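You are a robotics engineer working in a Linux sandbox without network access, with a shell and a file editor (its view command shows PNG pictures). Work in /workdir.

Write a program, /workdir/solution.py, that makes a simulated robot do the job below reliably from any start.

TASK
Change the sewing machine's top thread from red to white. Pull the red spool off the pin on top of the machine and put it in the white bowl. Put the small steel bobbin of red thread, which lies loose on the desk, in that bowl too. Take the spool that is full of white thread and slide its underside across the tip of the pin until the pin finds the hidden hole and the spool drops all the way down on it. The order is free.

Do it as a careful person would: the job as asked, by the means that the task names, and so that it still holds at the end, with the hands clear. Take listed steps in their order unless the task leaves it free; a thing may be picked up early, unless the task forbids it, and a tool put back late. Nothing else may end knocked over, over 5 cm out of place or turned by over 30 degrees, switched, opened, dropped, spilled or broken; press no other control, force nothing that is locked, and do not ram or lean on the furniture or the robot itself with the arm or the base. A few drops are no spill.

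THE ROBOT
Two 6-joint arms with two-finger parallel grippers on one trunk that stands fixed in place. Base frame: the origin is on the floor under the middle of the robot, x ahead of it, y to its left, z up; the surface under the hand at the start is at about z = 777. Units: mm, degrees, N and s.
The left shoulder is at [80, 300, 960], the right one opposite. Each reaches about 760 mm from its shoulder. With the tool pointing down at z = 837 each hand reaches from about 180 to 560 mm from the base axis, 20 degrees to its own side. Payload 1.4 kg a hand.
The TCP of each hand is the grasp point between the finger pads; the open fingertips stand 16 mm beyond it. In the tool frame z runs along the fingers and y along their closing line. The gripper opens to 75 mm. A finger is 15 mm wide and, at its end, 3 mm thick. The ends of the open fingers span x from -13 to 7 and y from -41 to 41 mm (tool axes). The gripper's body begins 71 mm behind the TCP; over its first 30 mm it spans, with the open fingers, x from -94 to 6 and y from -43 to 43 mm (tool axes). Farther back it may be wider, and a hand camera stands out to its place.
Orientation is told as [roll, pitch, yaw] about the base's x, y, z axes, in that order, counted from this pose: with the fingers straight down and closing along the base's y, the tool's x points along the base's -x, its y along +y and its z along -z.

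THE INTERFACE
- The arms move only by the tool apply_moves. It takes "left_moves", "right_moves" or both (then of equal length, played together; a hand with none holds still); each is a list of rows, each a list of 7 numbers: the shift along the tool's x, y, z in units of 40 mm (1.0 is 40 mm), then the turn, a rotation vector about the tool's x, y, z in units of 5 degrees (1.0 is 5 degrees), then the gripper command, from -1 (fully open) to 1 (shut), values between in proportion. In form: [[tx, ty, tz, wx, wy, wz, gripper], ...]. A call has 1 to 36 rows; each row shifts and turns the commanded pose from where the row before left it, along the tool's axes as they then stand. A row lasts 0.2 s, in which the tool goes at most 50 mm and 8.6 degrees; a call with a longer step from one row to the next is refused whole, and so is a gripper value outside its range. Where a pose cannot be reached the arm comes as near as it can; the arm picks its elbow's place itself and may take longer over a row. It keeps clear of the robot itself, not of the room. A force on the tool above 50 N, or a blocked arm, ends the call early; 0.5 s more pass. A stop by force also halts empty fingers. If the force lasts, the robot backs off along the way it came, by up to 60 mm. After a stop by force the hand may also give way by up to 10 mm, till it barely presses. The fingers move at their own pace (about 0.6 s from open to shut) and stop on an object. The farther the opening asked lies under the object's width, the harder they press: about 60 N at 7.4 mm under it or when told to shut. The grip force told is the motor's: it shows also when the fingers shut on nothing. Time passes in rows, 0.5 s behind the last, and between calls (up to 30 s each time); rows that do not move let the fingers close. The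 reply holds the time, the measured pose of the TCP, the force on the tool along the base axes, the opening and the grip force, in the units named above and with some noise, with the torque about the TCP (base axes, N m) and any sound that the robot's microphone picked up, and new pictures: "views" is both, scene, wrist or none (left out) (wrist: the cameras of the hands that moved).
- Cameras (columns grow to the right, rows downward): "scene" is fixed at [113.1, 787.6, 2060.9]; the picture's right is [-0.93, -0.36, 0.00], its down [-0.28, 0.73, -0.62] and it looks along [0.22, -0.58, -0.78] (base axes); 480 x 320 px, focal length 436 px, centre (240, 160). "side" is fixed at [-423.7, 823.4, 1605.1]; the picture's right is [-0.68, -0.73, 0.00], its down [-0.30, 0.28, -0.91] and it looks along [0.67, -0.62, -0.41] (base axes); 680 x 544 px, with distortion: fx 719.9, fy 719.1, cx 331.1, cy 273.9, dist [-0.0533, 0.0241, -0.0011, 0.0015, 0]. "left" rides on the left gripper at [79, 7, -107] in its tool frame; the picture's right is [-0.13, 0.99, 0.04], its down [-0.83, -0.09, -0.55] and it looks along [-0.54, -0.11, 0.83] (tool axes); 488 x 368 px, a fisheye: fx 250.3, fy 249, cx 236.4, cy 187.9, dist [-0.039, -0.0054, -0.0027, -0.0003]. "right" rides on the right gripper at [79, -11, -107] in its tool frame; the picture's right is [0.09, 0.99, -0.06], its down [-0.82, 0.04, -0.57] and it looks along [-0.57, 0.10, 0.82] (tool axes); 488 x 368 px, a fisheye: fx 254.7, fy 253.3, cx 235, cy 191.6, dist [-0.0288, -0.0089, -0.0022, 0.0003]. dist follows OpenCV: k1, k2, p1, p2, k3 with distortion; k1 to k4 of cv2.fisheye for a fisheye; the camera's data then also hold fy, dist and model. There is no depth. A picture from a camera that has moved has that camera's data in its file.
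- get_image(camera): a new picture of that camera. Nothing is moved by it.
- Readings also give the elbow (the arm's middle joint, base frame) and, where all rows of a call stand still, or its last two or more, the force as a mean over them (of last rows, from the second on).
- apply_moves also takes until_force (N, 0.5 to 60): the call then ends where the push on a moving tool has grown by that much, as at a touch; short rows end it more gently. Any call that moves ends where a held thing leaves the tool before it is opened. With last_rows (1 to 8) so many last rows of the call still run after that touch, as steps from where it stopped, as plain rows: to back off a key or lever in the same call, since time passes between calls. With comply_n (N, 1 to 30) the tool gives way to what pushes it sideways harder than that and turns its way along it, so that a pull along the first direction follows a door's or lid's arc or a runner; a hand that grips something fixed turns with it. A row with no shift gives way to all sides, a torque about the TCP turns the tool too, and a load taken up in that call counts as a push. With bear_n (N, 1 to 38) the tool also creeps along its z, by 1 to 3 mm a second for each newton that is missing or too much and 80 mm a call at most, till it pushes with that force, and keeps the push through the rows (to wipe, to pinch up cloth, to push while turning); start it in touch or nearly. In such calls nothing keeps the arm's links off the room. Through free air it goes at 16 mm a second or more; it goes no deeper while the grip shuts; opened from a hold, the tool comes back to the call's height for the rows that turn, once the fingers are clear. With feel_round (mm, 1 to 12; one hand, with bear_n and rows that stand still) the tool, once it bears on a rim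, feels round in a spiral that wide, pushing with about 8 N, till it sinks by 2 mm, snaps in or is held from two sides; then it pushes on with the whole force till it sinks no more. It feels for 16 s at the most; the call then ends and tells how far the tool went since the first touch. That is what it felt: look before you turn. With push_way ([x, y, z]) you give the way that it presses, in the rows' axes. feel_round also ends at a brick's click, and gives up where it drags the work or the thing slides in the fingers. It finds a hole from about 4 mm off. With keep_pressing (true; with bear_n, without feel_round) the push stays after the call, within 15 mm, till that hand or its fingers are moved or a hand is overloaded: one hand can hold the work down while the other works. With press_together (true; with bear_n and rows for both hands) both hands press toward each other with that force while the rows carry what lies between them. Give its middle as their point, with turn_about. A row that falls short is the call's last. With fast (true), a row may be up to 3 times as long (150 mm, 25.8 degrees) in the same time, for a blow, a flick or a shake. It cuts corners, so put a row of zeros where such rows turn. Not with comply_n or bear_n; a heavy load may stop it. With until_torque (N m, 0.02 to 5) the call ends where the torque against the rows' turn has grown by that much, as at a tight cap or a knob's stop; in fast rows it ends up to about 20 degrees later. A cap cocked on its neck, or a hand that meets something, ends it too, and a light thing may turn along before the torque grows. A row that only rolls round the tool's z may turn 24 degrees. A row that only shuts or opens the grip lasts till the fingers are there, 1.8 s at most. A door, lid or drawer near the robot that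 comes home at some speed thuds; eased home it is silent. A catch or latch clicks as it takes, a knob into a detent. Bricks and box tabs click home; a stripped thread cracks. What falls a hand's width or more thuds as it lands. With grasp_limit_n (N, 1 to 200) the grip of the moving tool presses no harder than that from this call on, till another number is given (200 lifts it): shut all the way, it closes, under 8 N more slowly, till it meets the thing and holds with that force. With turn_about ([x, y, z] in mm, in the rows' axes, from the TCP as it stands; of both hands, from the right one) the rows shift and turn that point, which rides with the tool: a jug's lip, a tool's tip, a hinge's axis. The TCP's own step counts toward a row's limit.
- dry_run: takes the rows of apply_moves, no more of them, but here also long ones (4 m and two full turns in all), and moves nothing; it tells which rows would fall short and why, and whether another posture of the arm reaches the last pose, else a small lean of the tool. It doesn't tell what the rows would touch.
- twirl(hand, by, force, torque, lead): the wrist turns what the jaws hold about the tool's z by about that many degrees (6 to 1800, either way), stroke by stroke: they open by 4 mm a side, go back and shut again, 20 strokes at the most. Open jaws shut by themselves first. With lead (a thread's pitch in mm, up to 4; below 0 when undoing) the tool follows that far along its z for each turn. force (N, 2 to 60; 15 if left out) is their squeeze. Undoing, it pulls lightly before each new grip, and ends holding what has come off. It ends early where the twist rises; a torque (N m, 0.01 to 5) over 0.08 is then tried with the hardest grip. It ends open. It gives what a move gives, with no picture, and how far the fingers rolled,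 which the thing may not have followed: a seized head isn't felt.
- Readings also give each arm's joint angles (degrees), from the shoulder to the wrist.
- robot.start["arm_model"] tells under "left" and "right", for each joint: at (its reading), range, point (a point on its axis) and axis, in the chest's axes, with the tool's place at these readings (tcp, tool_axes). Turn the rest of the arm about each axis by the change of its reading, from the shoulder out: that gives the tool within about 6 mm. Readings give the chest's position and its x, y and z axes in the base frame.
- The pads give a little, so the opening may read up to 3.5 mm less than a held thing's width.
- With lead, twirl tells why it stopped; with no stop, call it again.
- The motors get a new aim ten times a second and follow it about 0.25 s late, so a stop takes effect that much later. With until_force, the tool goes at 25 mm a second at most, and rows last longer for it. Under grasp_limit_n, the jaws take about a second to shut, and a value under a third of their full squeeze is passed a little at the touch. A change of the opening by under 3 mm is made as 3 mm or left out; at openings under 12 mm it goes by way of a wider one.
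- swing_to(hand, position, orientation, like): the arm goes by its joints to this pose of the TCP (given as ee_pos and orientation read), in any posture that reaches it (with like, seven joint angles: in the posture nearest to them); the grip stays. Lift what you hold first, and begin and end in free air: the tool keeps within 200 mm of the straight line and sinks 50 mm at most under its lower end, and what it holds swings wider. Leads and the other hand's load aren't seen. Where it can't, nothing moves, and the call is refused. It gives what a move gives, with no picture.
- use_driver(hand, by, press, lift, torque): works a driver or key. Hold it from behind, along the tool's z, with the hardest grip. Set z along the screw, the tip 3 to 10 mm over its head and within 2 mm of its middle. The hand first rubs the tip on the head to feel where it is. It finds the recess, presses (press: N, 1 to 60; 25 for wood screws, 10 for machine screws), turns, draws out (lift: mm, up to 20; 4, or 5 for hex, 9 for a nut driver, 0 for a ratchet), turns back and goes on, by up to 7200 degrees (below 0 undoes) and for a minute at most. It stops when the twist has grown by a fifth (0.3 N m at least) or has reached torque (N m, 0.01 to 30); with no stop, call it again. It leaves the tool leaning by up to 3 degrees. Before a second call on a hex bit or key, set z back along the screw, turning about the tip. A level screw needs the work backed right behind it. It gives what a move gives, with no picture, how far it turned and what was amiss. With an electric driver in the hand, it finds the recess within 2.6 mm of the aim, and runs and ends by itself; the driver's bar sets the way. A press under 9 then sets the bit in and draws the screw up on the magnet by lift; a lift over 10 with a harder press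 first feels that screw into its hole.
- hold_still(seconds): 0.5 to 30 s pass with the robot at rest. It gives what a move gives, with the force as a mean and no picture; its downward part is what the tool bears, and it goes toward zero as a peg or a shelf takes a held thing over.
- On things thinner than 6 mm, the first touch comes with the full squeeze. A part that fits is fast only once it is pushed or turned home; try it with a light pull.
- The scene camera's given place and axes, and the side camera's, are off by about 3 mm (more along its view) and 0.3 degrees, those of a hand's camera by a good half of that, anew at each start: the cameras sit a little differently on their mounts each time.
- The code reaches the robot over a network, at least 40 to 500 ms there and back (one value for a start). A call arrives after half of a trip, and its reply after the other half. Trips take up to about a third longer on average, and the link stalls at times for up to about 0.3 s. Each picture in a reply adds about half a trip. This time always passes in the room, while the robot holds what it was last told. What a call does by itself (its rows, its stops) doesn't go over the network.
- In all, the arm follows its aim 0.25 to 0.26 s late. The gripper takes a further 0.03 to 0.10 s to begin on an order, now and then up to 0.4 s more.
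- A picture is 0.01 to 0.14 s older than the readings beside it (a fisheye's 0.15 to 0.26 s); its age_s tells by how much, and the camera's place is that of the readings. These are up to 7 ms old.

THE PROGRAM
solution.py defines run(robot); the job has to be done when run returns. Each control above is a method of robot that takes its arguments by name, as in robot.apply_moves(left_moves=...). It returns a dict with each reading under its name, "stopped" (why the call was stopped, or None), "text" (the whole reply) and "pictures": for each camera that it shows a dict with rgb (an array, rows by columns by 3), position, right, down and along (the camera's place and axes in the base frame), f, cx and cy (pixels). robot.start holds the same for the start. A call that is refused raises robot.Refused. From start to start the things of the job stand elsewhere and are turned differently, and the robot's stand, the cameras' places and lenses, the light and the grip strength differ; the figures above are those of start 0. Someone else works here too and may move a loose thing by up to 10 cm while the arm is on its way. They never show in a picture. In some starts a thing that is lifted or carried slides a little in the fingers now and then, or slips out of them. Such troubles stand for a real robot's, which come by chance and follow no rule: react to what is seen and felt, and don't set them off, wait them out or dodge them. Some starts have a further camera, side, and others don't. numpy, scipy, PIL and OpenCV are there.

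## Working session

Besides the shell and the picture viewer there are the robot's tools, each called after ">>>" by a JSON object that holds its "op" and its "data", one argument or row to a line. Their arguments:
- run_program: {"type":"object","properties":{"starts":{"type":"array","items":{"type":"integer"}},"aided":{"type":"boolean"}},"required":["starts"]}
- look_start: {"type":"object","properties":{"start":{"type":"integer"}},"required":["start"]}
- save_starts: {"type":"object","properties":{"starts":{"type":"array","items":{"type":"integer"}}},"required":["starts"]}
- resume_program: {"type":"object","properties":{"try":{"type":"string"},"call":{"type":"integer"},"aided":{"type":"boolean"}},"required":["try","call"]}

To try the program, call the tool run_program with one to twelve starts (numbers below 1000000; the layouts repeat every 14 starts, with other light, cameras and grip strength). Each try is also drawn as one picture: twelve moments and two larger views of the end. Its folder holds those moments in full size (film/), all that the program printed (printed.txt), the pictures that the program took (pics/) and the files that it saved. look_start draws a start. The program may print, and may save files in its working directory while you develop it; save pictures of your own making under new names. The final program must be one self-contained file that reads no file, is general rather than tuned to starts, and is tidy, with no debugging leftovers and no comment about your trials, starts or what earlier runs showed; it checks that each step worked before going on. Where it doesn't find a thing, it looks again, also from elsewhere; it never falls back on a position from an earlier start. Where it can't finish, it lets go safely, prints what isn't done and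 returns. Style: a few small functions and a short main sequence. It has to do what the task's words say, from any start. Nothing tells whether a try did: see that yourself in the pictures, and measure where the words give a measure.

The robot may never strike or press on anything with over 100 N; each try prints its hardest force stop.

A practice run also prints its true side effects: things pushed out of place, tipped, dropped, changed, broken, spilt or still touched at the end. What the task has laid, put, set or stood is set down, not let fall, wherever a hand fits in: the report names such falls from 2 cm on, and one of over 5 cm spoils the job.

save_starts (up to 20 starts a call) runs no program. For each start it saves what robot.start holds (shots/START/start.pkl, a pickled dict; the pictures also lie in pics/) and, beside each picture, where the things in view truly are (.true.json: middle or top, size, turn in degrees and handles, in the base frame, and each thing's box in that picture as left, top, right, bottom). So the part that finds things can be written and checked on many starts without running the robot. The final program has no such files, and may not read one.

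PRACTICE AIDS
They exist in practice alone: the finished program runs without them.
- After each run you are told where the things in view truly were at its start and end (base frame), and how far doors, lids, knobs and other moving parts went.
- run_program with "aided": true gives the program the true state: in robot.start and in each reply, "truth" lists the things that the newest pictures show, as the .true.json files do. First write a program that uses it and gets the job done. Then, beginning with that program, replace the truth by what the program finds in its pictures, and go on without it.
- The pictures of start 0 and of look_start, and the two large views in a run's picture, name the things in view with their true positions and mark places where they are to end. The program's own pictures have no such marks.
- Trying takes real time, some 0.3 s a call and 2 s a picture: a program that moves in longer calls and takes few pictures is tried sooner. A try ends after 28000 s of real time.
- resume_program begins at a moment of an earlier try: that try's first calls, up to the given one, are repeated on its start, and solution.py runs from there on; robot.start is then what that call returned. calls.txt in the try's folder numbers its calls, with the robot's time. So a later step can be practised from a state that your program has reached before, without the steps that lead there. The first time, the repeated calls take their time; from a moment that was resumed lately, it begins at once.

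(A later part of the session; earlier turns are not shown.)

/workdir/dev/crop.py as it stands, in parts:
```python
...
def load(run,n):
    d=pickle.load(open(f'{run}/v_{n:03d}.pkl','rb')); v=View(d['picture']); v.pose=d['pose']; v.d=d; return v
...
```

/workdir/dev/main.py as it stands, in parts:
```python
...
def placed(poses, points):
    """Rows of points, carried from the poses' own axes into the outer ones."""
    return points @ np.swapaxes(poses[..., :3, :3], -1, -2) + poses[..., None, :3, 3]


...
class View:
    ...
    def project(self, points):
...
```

```bash
cd /workdir; cat dev/harness.py dev/stub.py dev/build.sh dev/show.sh; ls dev; ls; ls tries 2>/dev/null | tail -20
```

```text
"""Wraps dev/main.py with logging (log.txt), and saves each view (v_NNN.pkl) with overlays (o_NNN.png)."""
import sys,pickle,time,traceback,functools
import numpy as np, cv2
import main as M
np.set_printoptions(precision=1,suppress=True,linewidth=220)
S=dict(n=0,depth=0,truth={},clock=0,work=None)
def log(*a):
    with open('log.txt','a') as f: print(f"{S['clock']:5.0f}",' '*S['depth'],*a,file=f)
class Proxy:
    def __init__(s,r): s._r=r
    def __getattr__(s,k):
        v=getattr(s._r,k)
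        if k not in ('apply_moves','get_image','hold_still'): return v
        def f(**a):
            r=v(**a); S['clock']=r.get('clock',S['clock'])
            for t in r.get('truth') or []: S['truth'][t['name']]=t
            if k=='apply_moves':
                extra=[l for l in r['text'].split('\n') if l and not l.startswith(('left_','right_','chest','clock','left joints','right joints'))]
                if extra or r['stopped']: log('!!',' | '.join(extra))
            return r
        return f
def pose_text(p): return f"{p[:3,3]} tilt {np.degrees(np.arccos(np.clip(abs(p[2,2]),0,1))):.0f} hd {np.degrees(np.arctan2(-p[0,1],p[1,1])):.0f}"
def overlay(view,thing,scale,pose,mark):
    if not hasattr(view,'n'): return
    if not hasattr(view,'im'): view.im=np.ascontiguousarray(view.picture['rgb'][...,::-1])
    c=pose[:3,3]; a=pose[:3,2]; e=view.pose[:3,3]-c; a=a if a@e>0 else -a; y=M.unit(np.cross(a,e)); F=scale*np.stack([np.cross(y,a),y,a])
    for p in view.project(c+M.outline(thing.radius,thing.half)@F)[::2]: cv2.circle(view.im,(int(p[0]),int(p[1])),1,(0,255,0),-1)
    cv2.putText(view.im,f'{thing.name[:3]} {mark:.2f}',(int(p[0]),int(p[1])+14),0,.45,(255,0,0)); cv2.imwrite(f'o_{view.n:03d}.png',view.im)
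def wrap(owner,name,after=None,before=None):
    if not hasattr(owner,name): return
    f=getattr(owner,name)
    @functools.wraps(f)
    def g(*a,**k):
        if before: before(*a,**k); S['depth']+=1
        try: r=f(*a,**k)
        except M.Trouble as e:
            if not hasattr(e,'told'): log('TROUBLE',name,e); e.told=1
            raise
        finally:
            if before: S['depth']-=1
        if after: after(r,*a,**k)
        return r
    setattr(owner,name,g)
def on_view(v,hand):
    S['n']+=1; v.n=S['n']; w=S['work']; S['view']=v
    pickle.dump(dict(picture=v.picture,pose=v.pose,tool=hand.pose(),side=hand.side,told=hand.posture()-hand.error,gap=hand.read('finger_gap'),truth=dict(S['truth']),seat=w.seat,scale=w.scale),open(f'v_{v.n:03d}.pkl','wb'))
    cv2.imwrite(f'o_{v.n:03d}.png',v.picture['rgb'][...,::-1])
def on_fit(r,view,thing,scale,guess,*a,**k):
    overlay(view,thing,scale,r[1],r[0]); d=np.linalg.inv(guess)@r[1]
    log(f'fit v{view.n} {thing.name} {r[0]:.2f} off {d[:3,3]} turn {np.degrees(np.arctan2(d[0,2],d[2,2])):.1f} dist {np.linalg.norm((r[1]-view.pose)[:3,3]):.0f}')
    pickle.dump(('fit',view.n,thing.name,scale,guess,a,r),open('calls.pkl','ab'))
def on_desk(r,work,view,thing,around,radius,*a,**k):
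    overlay(view,thing,work.scale,r[1],r[0]); log(f'desk v{view.n} {thing.name} {r[0]:.2f} {pose_text(r[1])} off {(r[1][:3,3]-around)[:2]} dz {r[1][2,3]-work.frame[2,3]-work.scale*M.extent(thing,r[1][2,2]):.1f}')
    pickle.dump(('desk',view.n,thing.name,work.scale,around,radius,r),open('calls.pkl','ab'))
def on_move(r,hand,target,*a,**k): log(f'move {hand.side[0]} {pose_text(target)} err {(hand.pose()-target)[:3,3]} F {hand.read("ft_force")} gap {hand.read("finger_gap")}')
def on_play(r,hand,rows,**k):
    if 'bear_n' in k or 'until_force' in k: log('felt',pose_text(hand.pose()),hand.read('ft_force'))
def on_machine(r,views):
    pickle.dump([v.picture for v in views],open('machine.pkl','wb'))
    t=S['truth'].get('red thread spool'); p=S['truth'].get('spool pin'); seat=(r[0]@M.rise(r[1]*M.SEAT_HEIGHT))
    log('machine',pose_text(seat),f'scale {r[1]:.3f}','true',t and t['centre'],p and p['yaw'])
def install():
    wrap(M.Workplace,'__init__',lambda r,w,*a:S.update(work=w))
    wrap(M.Hand,'view',on_view); wrap(M,'fit',on_fit); wrap(M,'see_on_desk',on_desk); wrap(M.Hand,'move',on_move); wrap(M.Hand,'play',on_play); wrap(M,'find_machine',on_machine)
    wrap(M.Hand,'grip',lambda r,h,o,*a,**k:log('grip',h.side[0],o,'gap',h.read('finger_gap'),h.read('finger_force')))
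    wrap(M,'calibrate',lambda r,w,h:log('calibrated',h.side,h.error[3:],'spool',(w.seat-h.root+h.told_root)[:3,3],f'scale {w.scale:.3f}'),lambda w,h:log('calibrate',h.side))
    for n in ('survey','pick','fetch','put_in_bowl','put_on_pin','let_go','lay_down','recover','slide_on','attempt'):
        wrap(M,n,None,lambda *a,n=n,**k:log(n,*[x.name for x in a if isinstance(x,M.Thing)]))
    wrap(M,'best_goal',lambda r,*a,**k:log(f'goal {r[0]:.2f} {pose_text(r[1])}')); wrap(M,'best_grip',lambda r,*a,**k:log(f'grip? {r[0]:.2f} {r[2].side[0]} {pose_text(r[1])}'))
def run(robot):
    install(); t=time.process_time()
    for x in robot.start.get('truth') or []: S['truth'][x['name']]=x
    try: M.run(Proxy(robot))
    except Exception: log(traceback.format_exc()); print(traceback.format_exc()[-80:])
    log(f'end cpu {time.process_time()-t:.0f}')
import sys
sys.path.insert(0, '/workdir/dev')
from harness import run
#!/bin/sh
cd /workdir; cat src/a_vision.py src/b_arm.py src/c_job.py > dev/main.py
#!/bin/sh
# show.sh START [grep pattern to drop]
d=$(ls -d /workdir/runs/*_start$1 | tail -1); echo $d
awk '/calibrate /{c=1} /calibrated/{c=0} /survey/{s=1} /put_|fetch/{s=0} !(c&&/fit/) && !(s&&/desk/&&/ 0\.[0-4]. /)' $d/log.txt | grep -v '^ *File\|^      \|^    [a-zA-Z_~]\|^$' | grep -v "${2:-zzzz}" | sed 's/  */ /g' | cut -c1-${3:-190}
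__pycache__
all_left.png
all_right.png
all_scene.png
all_side.png
build.sh
cam.py
col.py
crop.py
fing.py
fiterr.py
geo.py
harness.py
kin.py
main.py
over.py
pnp0.py
s.png
s2.png
sheet.py
show.sh
stub.py
summ.py
t_cal.py
t_cal2.py
t_cube.py
t_edge.py
t_hard.py
t_machine.py
t_paint.py
t_plan.py
t_tex.py
dev
pics
runs
shots
solution.py
src
start0
```

```bash
cd /workdir && ls runs; ls runs/012_start3 | head -30; sh dev/show.sh 3 | head -5; cat runs/012_start3/log.txt | sed 's/  */ /g' | cut -c1-170 | tail -42
```

```text
002_start0
003_start0
004_start0
004_start10
004_start3
005_start0
010_start0
010_start3
011_start0
011_start3
012_start0
012_start3
013_start3
014_start3
015_start3
calls.pkl
calls.txt
film
film.png
log.txt
machine.pkl
o_001.png
o_002.png
o_003.png
o_004.png
o_005.png
o_006.png
o_007.png
o_008.png
o_009.png
o_010.png
o_011.png
o_012.png
o_013.png
o_014.png
o_015.png
o_016.png
o_017.png
o_018.png
o_019.png
o_020.png
o_021.png
o_022.png
o_023.png
o_024.png
/workdir/runs/015_start3
pre 25 (4, 0) start [4.4 0.4 8.6]
[ 2.4 -1.9 2.5] 1 13,0,-9
pre 25 (0, 4) start [-0.1 4.8 9. ]
[ 6.9 -5.5 4.6] 3 10,5,4 10,7,-5 3,12,-18
 225 grip r 52 gap 51.9 0.1
 225 survey
 225 put_on_pin white spool
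 225 fetch white spool
 225 grip? 0.74 l [354.6 45.4 726.7] tilt 50 hd -40
 225 pick white spool
 225 grip? 0.74 l [354.6 45.4 726.7] tilt 50 hd -40
 235 move l [354.6 45.4 788.7] tilt 50 hd -40 err [ 0.8 -0.3 -0.2] F [-2.7 2. 2.2] gap 51.9
 235 desk v29 white spool 0.57 [356.9 34.8 712.9] tilt 0 hd 13 off [-1.5 -7.4] dz 0.8
 235 desk v29 white spool 0.57 [356.9 34.9 713. ] tilt 0 hd 2 off [-1.5 -7.3] dz 0.9
 235 grip? 1.15 l [352.9 37.8 723.6] tilt 50 hd -37
 239 move l [352.9 37.8 785.6] tilt 50 hd -37 err [ 0.5 -1.1 1.1] F [-1.3 2.8 3.3] gap 51.9
 239 desk v30 white spool 0.57 [356.5 35.2 713.1] tilt 0 hd 4 off [-0.4 0.4] dz 1.0
 239 desk v30 white spool 0.57 [356.5 35.2 713. ] tilt 0 hd -6 off [-0.3 0.4] dz 0.9
 239 grip? 1.39 l [352.5 38.1 723.7] tilt 50 hd -36
 242 move l [352.5 38.1 754.7] tilt 50 hd -36 err [ 1.4 -1.5 0.2] F [0.6 1.1 3.1] gap 51.9
 242 desk v31 white spool 0.44 [357.8 34. 711.4] tilt 0 hd -13 off [ 1.3 -1.2] dz -0.7
 242 desk v31 white spool 0.44 [357.8 33.9 711.4] tilt 0 hd 15 off [ 1.3 -1.3] dz -0.7
 242 grip? 1.21 l [353.7 36.7 722. ] tilt 50 hd -33
 246 move l [353.7 36.7 722. ] tilt 50 hd -33 err [ 0.5 -0.6 0.7] F [-1.8 2.1 1.8] gap 51.9
 249 grip l 0 gap 22.5 34.7
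 252 move l [353.7 36.7 784. ] tilt 50 hd -33 err [ 0.1 -0.2 -0.8] F [ 3.1 -0.5 -6.2] gap 22.5
 252 fit v32 white spool 0.40 off [-3.3 3. -4.5] turn 15.8 dist 134
 252 goal 0.80 [529.8 -79.2 992. ] tilt 65 hd -38
 252 goal 0.80 [529.8 -79.2 992. ] tilt 65 hd -38
 257 fit v33 white spool 0.32 off [ 7.4 -2.5 6.9] turn -8.4 dist 143
 257 goal 1.28 [524.7 -74.8 986.8] tilt 57 hd -39
 266 move l [ 524.7 -74.8 1034.6] tilt 57 hd -39 err [ 1.3 -0.2 0.6] F [-2.2 0.1 -4.4] gap 22.5
 285 !! the left tool went since the first touch: [2.1, -0.4, -19.5]
 285 felt [530.9 -76.8 990.4] tilt 59 hd -39 [-3.4 1.7 2.5]
 288 move l [524.7 -74.8 992.8] tilt 57 hd -39 err [ 3.8 -3. -1.7] F [ 0.4 -0.7 -1.6] gap 22.5
 288 let_go
 289 grip l 36.5 gap 36.6 0.0
 292 move l [ 515.7 -66.6 1034.4] tilt 52 hd -39 err [ 0.3 0. -5. ] F [ 1.5 -1.2 0.4] gap 36.6
 294 grip l 52 gap 51.6 0.0
 304 fit v36 white spool 0.31 off [-2.9 4. 0.2] turn 0.2 dist 180
 304 recover white spool
 306 grip l 52 gap 51.6 0.1
 308 grip r 52 gap 51.9 0.1
 309 move r [ 522.3 -79.2 1071.2] tilt 40 hd 26 err [ 2.7 2.1 -5.3] F [-2. -2.7 -1.4] gap 51.9
 309 survey
 317 end cpu 54
```

View /workdir/start0/pics/000_side.png

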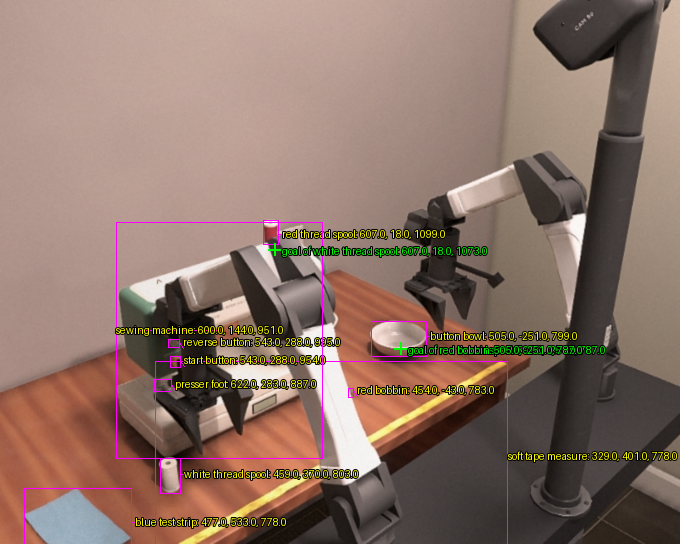

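```bash
cd /workdir && cat dev/crop.py dev/sheet.py; grep -n "fit v.*white" runs/012_start0/log.txt | sed 's/  */ /g'; python3 dev/sheet.py dev/s.png 3 runs/012_start3/pics/*left.png 2>/dev/null; ls runs/012_start3/pics | tail -14
```

```text
"""crop.py run n... : zoomed crops around each fit of these views"""
import sys,pickle,glob; sys.path.insert(0,'/workdir/dev')
from main import *
TH={t.name:t for t in (RED_SPOOL,WHITE_SPOOL,BOBBIN,BOWL)}
def calls(run):
    f=open(f'{run}/calls.pkl','rb')
    while True:
        try: yield pickle.load(f)
        except EOFError: return
def load(run,n):
    d=pickle.load(open(f'{run}/v_{n:03d}.pkl','rb')); v=View(d['picture']); v.pose=d['pose']; v.d=d; return v
def tile(v,thing,scale,pose,text,size=300):
    c=pose[:3,3]; a=pose[:3,2]; e=v.pose[:3,3]-c; a=a if a@e>0 else -a; y=unit(np.cross(a,e)); F=scale*np.stack([np.cross(y,a),y,a])
    O=v.project(c+outline(thing.radius,thing.half)@F); m=(O.max(0)+O.min(0))/2; k=size/(1.6*np.ptp(O,axis=0).max())
    A=np.array([[k,0,size/2-k*(m[0]-.5)],[0,k,size/2-k*(m[1]-.5)]]); im=cv2.warpAffine(v.picture['rgb'][...,::-1].copy(),A,(size,size),flags=cv2.INTER_CUBIC)
    for b,*_ in thing.patches:
        for p in (v.project(c+b@F)-m)*k+size/2: cv2.circle(im,(int(p[0]),int(p[1])),1,(0,255,0),-1)
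    cv2.putText(im,text,(3,14),0,.45,(255,0,0)); return im
def sheet(T,cols=5,out='/workdir/dev/s.png'):
    T=list(T)
    while len(T)%cols: T.append(0*T[0])
    cv2.imwrite(out,np.vstack([np.hstack(T[i:i+cols]) for i in range(0,len(T),cols)]))
if __name__=='__main__':
    run=glob.glob(f'/workdir/runs/*{sys.argv[1]}')[-1]; ns=[int(x) for x in sys.argv[2:]]
    sheet([tile(load(run,c[1]),TH[c[2]],c[3],c[-1][1],f'v{c[1]} {c[2]} {c[-1][0]:.2f}') for c in calls(run) if c[1] in ns])
import sys,glob,cv2,numpy as np
out=sys.argv[1]; cols=int(sys.argv[2]); fs=sys.argv[3:]
ims=[]
for f in fs:
    im=cv2.imread(f); im=cv2.resize(im,(488,368)) if im.shape[:2]!=(368,488) else im
    cv2.putText(im,f.split('/')[1].split('_')[-1]+' '+f.split('/')[-1][:-4],(5,20),0,0.6,(0,255,0),2); ims.append(im)
while len(ims)%cols: ims.append(np.zeros_like(ims[0]))
cv2.imwrite(out,np.vstack([np.hstack(ims[i:i+cols]) for i in range(0,len(ims),cols)]))
152: 331 fit v43 white spool 0.37 off [ 2.6 -0.5 -10. ] turn 5.1 dist 141
184: 375 fit v48 white spool 0.52 off [ 5.6 1.7 -2. ] turn 6.8 dist 140
212: 409 fit v52 white spool 0.52 off [ 3.2 0.9 -1.6] turn 3.1 dist 138
247: 444 fit v56 white spool 0.52 off [ 2.4 1.3 -1.2] turn 3.1 dist 138
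275: 477 fit v60 white spool 0.54 off [ 2.7 1.7 -0.9] turn 1.4 dist 137
303: 509 fit v64 white spool 0.44 off [ 8. -0.4 -0.3] turn 11.9 dist 143
311: 522 fit v65 white spool 0.06 off [-4. 4. 1.2] turn -0.4 dist 160
337: 575 fit v73 white spool 0.51 off [1.4 1.1 1.7] turn -0.5 dist 134
365: 608 fit v77 white spool 0.50 off [2.1 1.4 0.1] turn -0.3 dist 135
393: 645 fit v81 white spool 0.52 off [ 1.6 0.7 -0.6] turn -1.4 dist 136
428: 681 fit v85 white spool 0.50 off [ 3.1 1.4 -2.2] turn 0.9 dist 137
456: 716 fit v89 white spool 0.53 off [ 1.7 1.2 -0.7] turn -0.9 dist 135
484: 750 fit v93 white spool 0.53 off [1.2 0.9 0.5] turn -1.6 dist 135
523: 795 fit v97 white spool 0.07 off [-4. 4. 3.1] turn 6.9 dist 163
549: 851 fit v105 white spool 0.52 off [0.8 0.9 0.9] turn -1.3 dist 134
126_left.json
126_left.png
128_left.json
128_left.png
135_left.json
135_left.png
137_left.json
137_left.png
147_left.json
147_left.png
150_left.json
150_left.png
160_right.json
160_right.png
```

```bash
cd /workdir && python3 dev/sheet.py dev/s.png 3 runs/012_start3/o_032.png runs/012_start3/o_033.png runs/012_start3/o_034.png runs/012_start3/o_035.png runs/012_start0/o_043.png runs/012_start0/o_064.png
```

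```text
(no output)
```

View /workdir/dev/s.png

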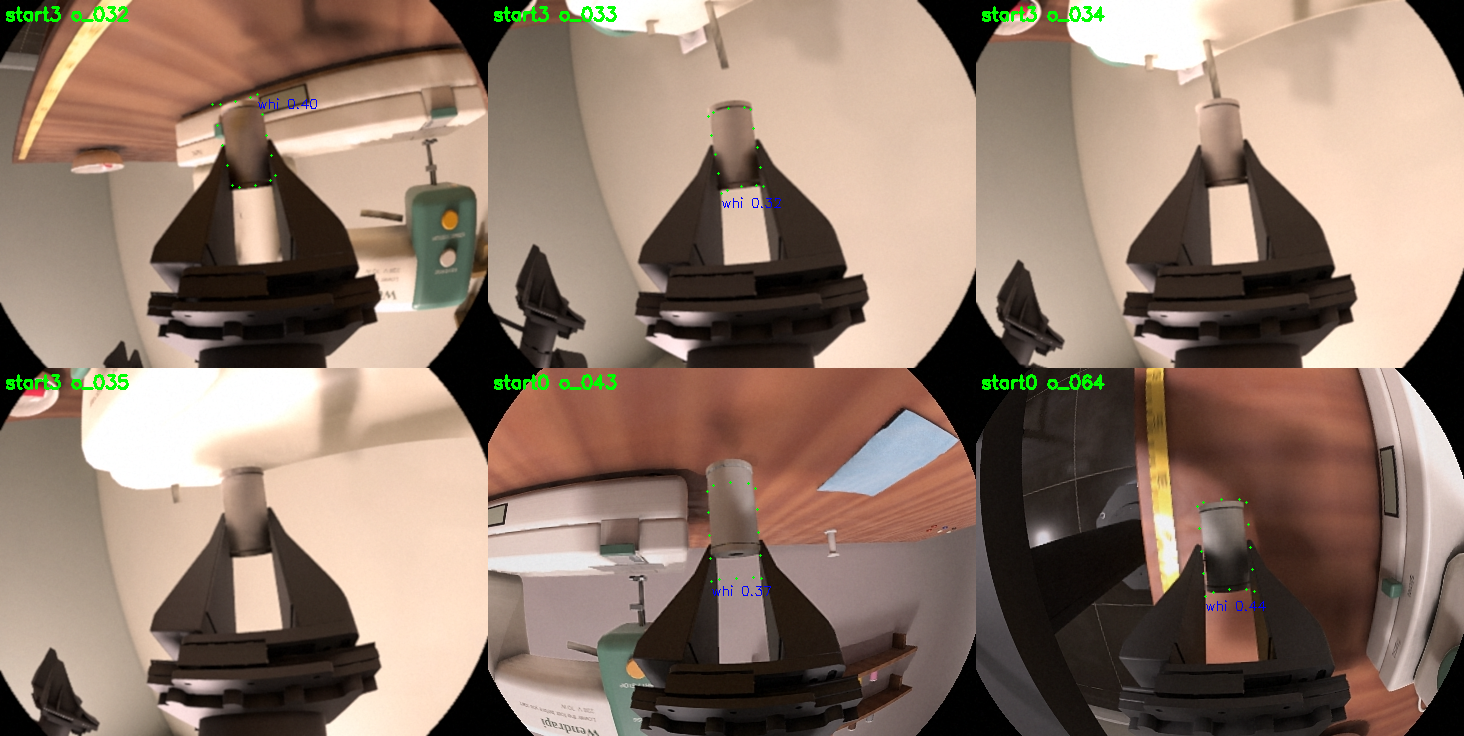

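```bash
cd /workdir && python3 - <<'E'
import pickle
for n in (33,34):
    d=pickle.load(open(f'runs/012_start3/v_0{n}.pkl','rb'))
    for k in ('white thread spool','spool pin'): print(d['truth'][k])
import sys; sys.path.insert(0,'dev')
import cv2,numpy as np
T=[]
for r,n in (('012_start3',33),('012_start3',34),('012_start0',43),('012_start0',48),('012_start0',64),('012_start3',32)):
    d=pickle.load(open(f'runs/{r}/v_0{n}.pkl','rb')); im=d['picture']['rgb'][30:210,190:300,::-1]
    T.append(cv2.resize(im,None,fx=2.4,fy=2.4,interpolation=cv2.INTER_CUBIC))
cv2.imwrite('dev/s.png',np.hstack(T))
E
```

```text
{'name': 'white thread spool', 'centre': [524.0, -69.0, 1057.0], 'size': [25.0, 25.0, 46.0], 'yaw': -62.0, 'tilt': 15, 'foot_top_z': [1030.0, 1084.0]}
{'name': 'spool pin', 'top': [530.0, -67.0, 965.0], 'size': [28.0, 28.0], 'yaw': -5.0}
{'name': 'white thread spool', 'centre': [526.0, -66.0, 1032.0], 'size': [25.0, 25.0, 46.0], 'yaw': -61.0, 'tilt': 7, 'foot_top_z': [1007.0, 1057.0]}
{'name': 'spool pin', 'top': [530.0, -67.0, 965.0], 'size': [28.0, 28.0], 'yaw': -5.0}
```

View /workdir/dev/s.png

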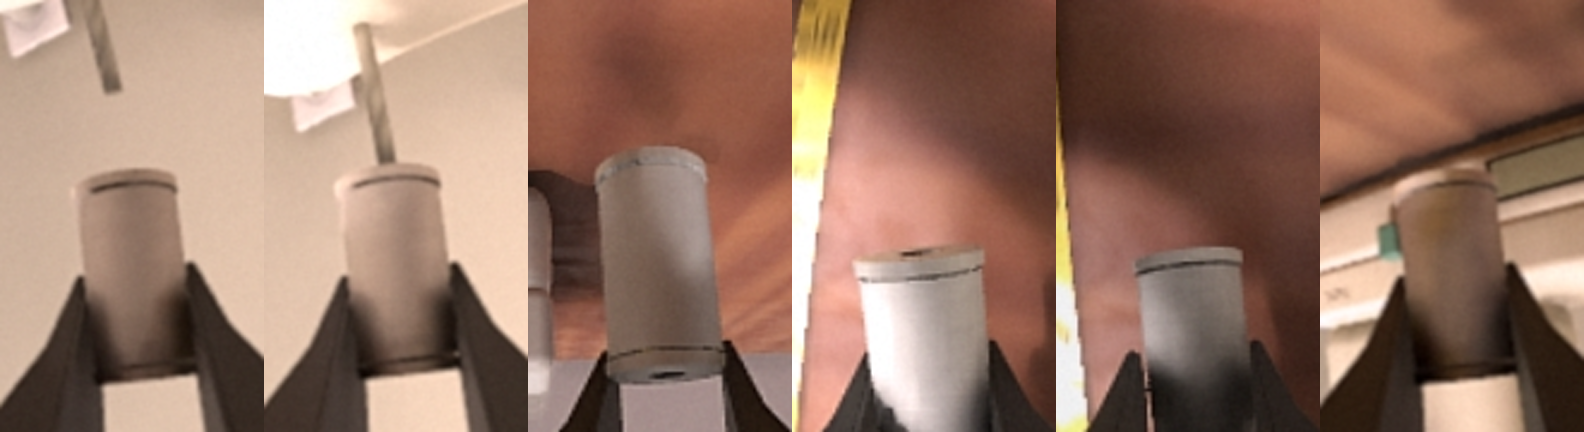

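```bash
cd /workdir && cat runs/013_start3/printed.txt | cut -c1-220; echo; cat runs/014_start3/printed.txt | cut -c1-220; echo; sed -n 140,156p runs/012_start0/log.txt | sed 's/  */ /g' | cut -c1-170
```

```text
8 6 [-0.1 -0.1  0.2] -> [  5.3  -2.  -44.8] 19s [-5.1  2.8  2.3] 22.5 : [2.4, -0.8, -19.5]
8 6 [ 4.4 -1.3  2. ] -> [  4.1  -1.3 -38. ] 20s [-2.3  0.2  3.9] 22.5 : [-1.5, -0.4, -38.4]
8 6 [1.2 2.8 2.3] -> [ 1.7 -2.5 -0.7] 18s [ 3.4 -1.4  7.5] 22.5 : [-2.7, 0.2, -0.5]
8 6 [-6.1  0.6  4.8] -> [-3.5 -9.3 -1.3] 19s [2.1 0.1 7.8] 22.5 : [-2.5, 0.0, -0.5]
8 6 [-0.6 -4.6 -0.6] -> [  6.8  -1.5 -43.7] 19s [ 0.3 -0.8  0.7] 22.8 : [6.6, 4.9, -45.9] stopped in row 2 (left hand): it sank and bears again, or is held from two sides; the commanded pose is now the measured one
8 6 [-1.3  9.5  2. ] -> [-0.2  1.5 -2.4] 19s [ 2.3 -0.2  7.1] 22.5 : [-2.4, -0.1, -1.4]
8 6 [-7.2 -0.2  0.2] -> [-8.3 -2.6 -1.5] 17s [ 5.6 -2.4 11.7] 22.5 : [-0.5, -1.6, -0.6]
12 3 [  5.6  -1.  -34.9] -> [  6.9  -1.2 -46.6] 19s [-5.2  0.8  8.6] 22.5 : [1.5, 0.2, -0.5]
12 3 [1.  7.3 0. ] -> [ 19.3  -6.  -44.1] 24s [ 6.2 -4.6  2.4] 22.5 : [0.5, -1.3, 0.1]
12 3 [-4.3 -0.7 -0.6] -> [  0.3  -5.3 -42.7] 23s [ 2.3 -1.6  3.3] 22.5 : [0.5, 1.0, 0.2]
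12 3 [ 0.1 -3.8 -0.5] -> [  7.   -6.3 -47.6] 17s [ 3.6 -1.7  1.9] 22.5 : [2.1, 4.0, -5.0]
12 3 [ 7.1 -0.5 -0.3] -> [ 16.6  -2.5 -53.6] 8s [-0.5 -0.3 -1.4] 22.5 : [5.8, 0.6, -12.0] stopped in row 2 (left hand): it sank and bears again, or is held from two sides; the commanded pose is now the measured one
12 3 [-0.6  7.7 -1.1] -> [  6.3   4.2 -43.2] 23s [-4.4  3.5  2.5] 22.5 : [0.1, 0.1, 0.1]
12 3 [-6.7 -0.2  0.8] -> [ -7.6   1.5 -43.1] 21s [-1.2  0.2  2.2] 22.5 : [-3.3, 2.6, 0.2]
12 3 [-0.2 -7.   0.1] -> [  3.6  -9.  -39.3] 22s [-3.4  1.8  3.1] 22.5 : [-1.7, 1.5, 4.2]

[-8.3 -2.6 -1.5] [ 5.7 -1.9 11.2] [28.8 71.8 20.1] ['the left tool went since the first touch: [-0.5, -1.6, -0.6]']
[-8.6 -2.4 -1.8] [-0.6  3.8  5.1] [28.9 71.5 20.5] []
[-8.7 -2.5 -1.5] [-1.9  3.8  4.9] [29.1 70.9 21.2] []
[-7.  -2.3 -1.2] [-4.3  4.4  6.1] [30.2 68.4 23.6] []
[-4.4  0.  -1.7] [-6.   4.1  7.6] [30.4 68.2 23.6] []
[-1.3 -1.3 -1.4] [-5.9  3.6  9.4] [30.7 68.2 22.7] []
[  4.7  -1.8 -44.4] [0.1 0.  7.1] [34.5 69.7 21. ] []
[  4.7  -1.2 -36. ] [-0.2  0.1 -5.5] [34.1 68.6 22. ] []
[ 3.  -0.2 -1.3] [10.9 -8.   0.7] [31.5 67.  23.1] []
[  5.4  -0.5 -37.6] [-3.3  0.5  2. ] [28.7 83.4  4. ] ['the left tool went since the first touch: [0.3, 0.0, -2.8]']
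[  5.8   0.6 -29.1] [-3.3  0.5 -4.6] [30.7 75.4 14.1] []
[  5.6   1.2 -14.6] [ 1.2 -2.1 -3.3] [29.8 74.3 15.1] []
[-0.4  8.5  3.3] [ 3.4 -2.9  1.3] [28.8 70.6 21.5] []
[-0.   8.3  3.3] [-3.6  2.1 -3.4] [28.9 70.5 21.5] []
[-0.4  7.3  3.4] [-1.6  1.9  0.3] [28.9 70.5 21.2] []
[-0.7  5.5  3.6] [-0.3  1.4 -0.2] [29.  70.4 21.2] []
[0.5 3.7 2.6] [-2.7  3.  -0.3] [29.3 70.4 20.6] []
[-0.4  1.7  1.6] [-9.2  7.4 -4.4] [29.5 70.3 20.6] []

 301 grip? 0.54 l [448.5 367.5 803.9] tilt 50 hd 11
 318 move l [448.5 367.5 865.9] tilt 50 hd 11 err [-1.8 0.1 -2.5] F [0.9 0. 1.2] gap 52.1
 318 desk v41 white spool 0.64 [456. 367.3 790.6] tilt 0 hd 14 off [ 3.7 -0.9] dz -2.4
 318 desk v41 white spool 0.64 [456. 367.3 790.6] tilt 0 hd -3 off [ 3.7 -0.9] dz -2.4
 318 grip? 0.67 l [452.3 366.4 801. ] tilt 50 hd 14
 321 move l [452.3 366.4 832. ] tilt 50 hd 14 err [0.1 2.2 1.5] F [-0.3 0.1 2.6] gap 52.1
 321 desk v42 white spool 0.57 [456.3 365. 789.9] tilt 0 hd -3 off [ 0.3 -2.3] dz -3.1
 321 desk v42 white spool 0.57 [456.3 365. 789.9] tilt 0 hd -15 off [ 0.3 -2.3] dz -3.1
 321 grip? 0.65 l [452.6 363.9 800.3] tilt 50 hd 17
 325 move l [452.6 363.9 800.3] tilt 50 hd 17 err [-0.2 -0.5 0. ] F [1.2 1. 1.3] gap 52.1
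 328 grip l 0 gap 25.4 36.0
 331 move l [452.6 363.9 862.3] tilt 50 hd 17 err [-0.6 -1.1 0.5] F [ 0.2 0.6 -3.9] gap 25.1
 331 fit v43 white spool 0.37 off [ 2.6 -0.5 -10. ] turn 5.1 dist 141
 331 goal 0.00 [ 603.4 14.7 1109.3] tilt 55 hd 17
 331 goal 0.47 [374.6 63.7 800. ] tilt 26 hd -68
 341 move l [374.6 63.7 862. ] tilt 26 hd -68 err [ 2.1 -0.2 2.7] F [-1.5 0.5 -0.2] gap 25.1
 341 goal 0.91 [374.6 63.7 800. ] tilt 26 hd -68
```

```bash
cd /workdir && sh dev/build.sh && cat > /tmp/a.py <<'E'
import sys; sys.path.insert(0,'dev')
from crop import *
T=[]
for r,n in (('012_start3',34),('012_start0',48),('012_start3',24)):
    v=load('runs/'+r,n); im=cv2.resize(v.picture['rgb'][...,::-1],None,fx=2,fy=2,interpolation=cv2.INTER_CUBIC)
    g=float(v.d['gap'])/2
    for pts,c in ((np.c_[np.linspace(-60,50,23),np.zeros(23),np.linspace(-45,37,23)],(0,255,0)),(np.array([(x,y,z) for x in (7,) for y in (-g,g) for z in range(16,-72,-8)]),(0,0,255)),(np.array([(x,y,-71) for x in (6,-94) for y in range(-43,44,6)]),(255,0,0))):
        for p in v.project(placed(v.d['tool'],pts))*2: cv2.circle(im,(int(p[0]),int(p[1])),2,c,-1)
    T.append(im[40:700,230:730]); print(np.round(inv(v.d['tool'])@v.pose,2)[:3])
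cv2.imwrite('dev/s.png',np.hstack(T))
E
python3 /tmp/a.py
```

```text
[[-1.6000e-01 -7.6000e-01 -6.2000e-01  7.6530e+01]
 [ 9.9000e-01 -1.1000e-01 -1.2000e-01  1.0110e+01]
 [ 2.0000e-02 -6.3000e-01  7.7000e-01 -1.0668e+02]]
[[-1.3000e-01 -8.3000e-01 -5.4000e-01  7.8710e+01]
 [ 9.9000e-01 -9.0000e-02 -1.1000e-01  7.2600e+00]
 [ 4.0000e-02 -5.5000e-01  8.3000e-01 -1.0626e+02]]
[[ 1.100e-01 -8.100e-01 -5.700e-01  8.449e+01]
 [ 9.900e-01  1.200e-01  3.000e-02 -7.720e+00]
 [ 5.000e-02 -5.700e-01  8.200e-01 -1.121e+02]]
```

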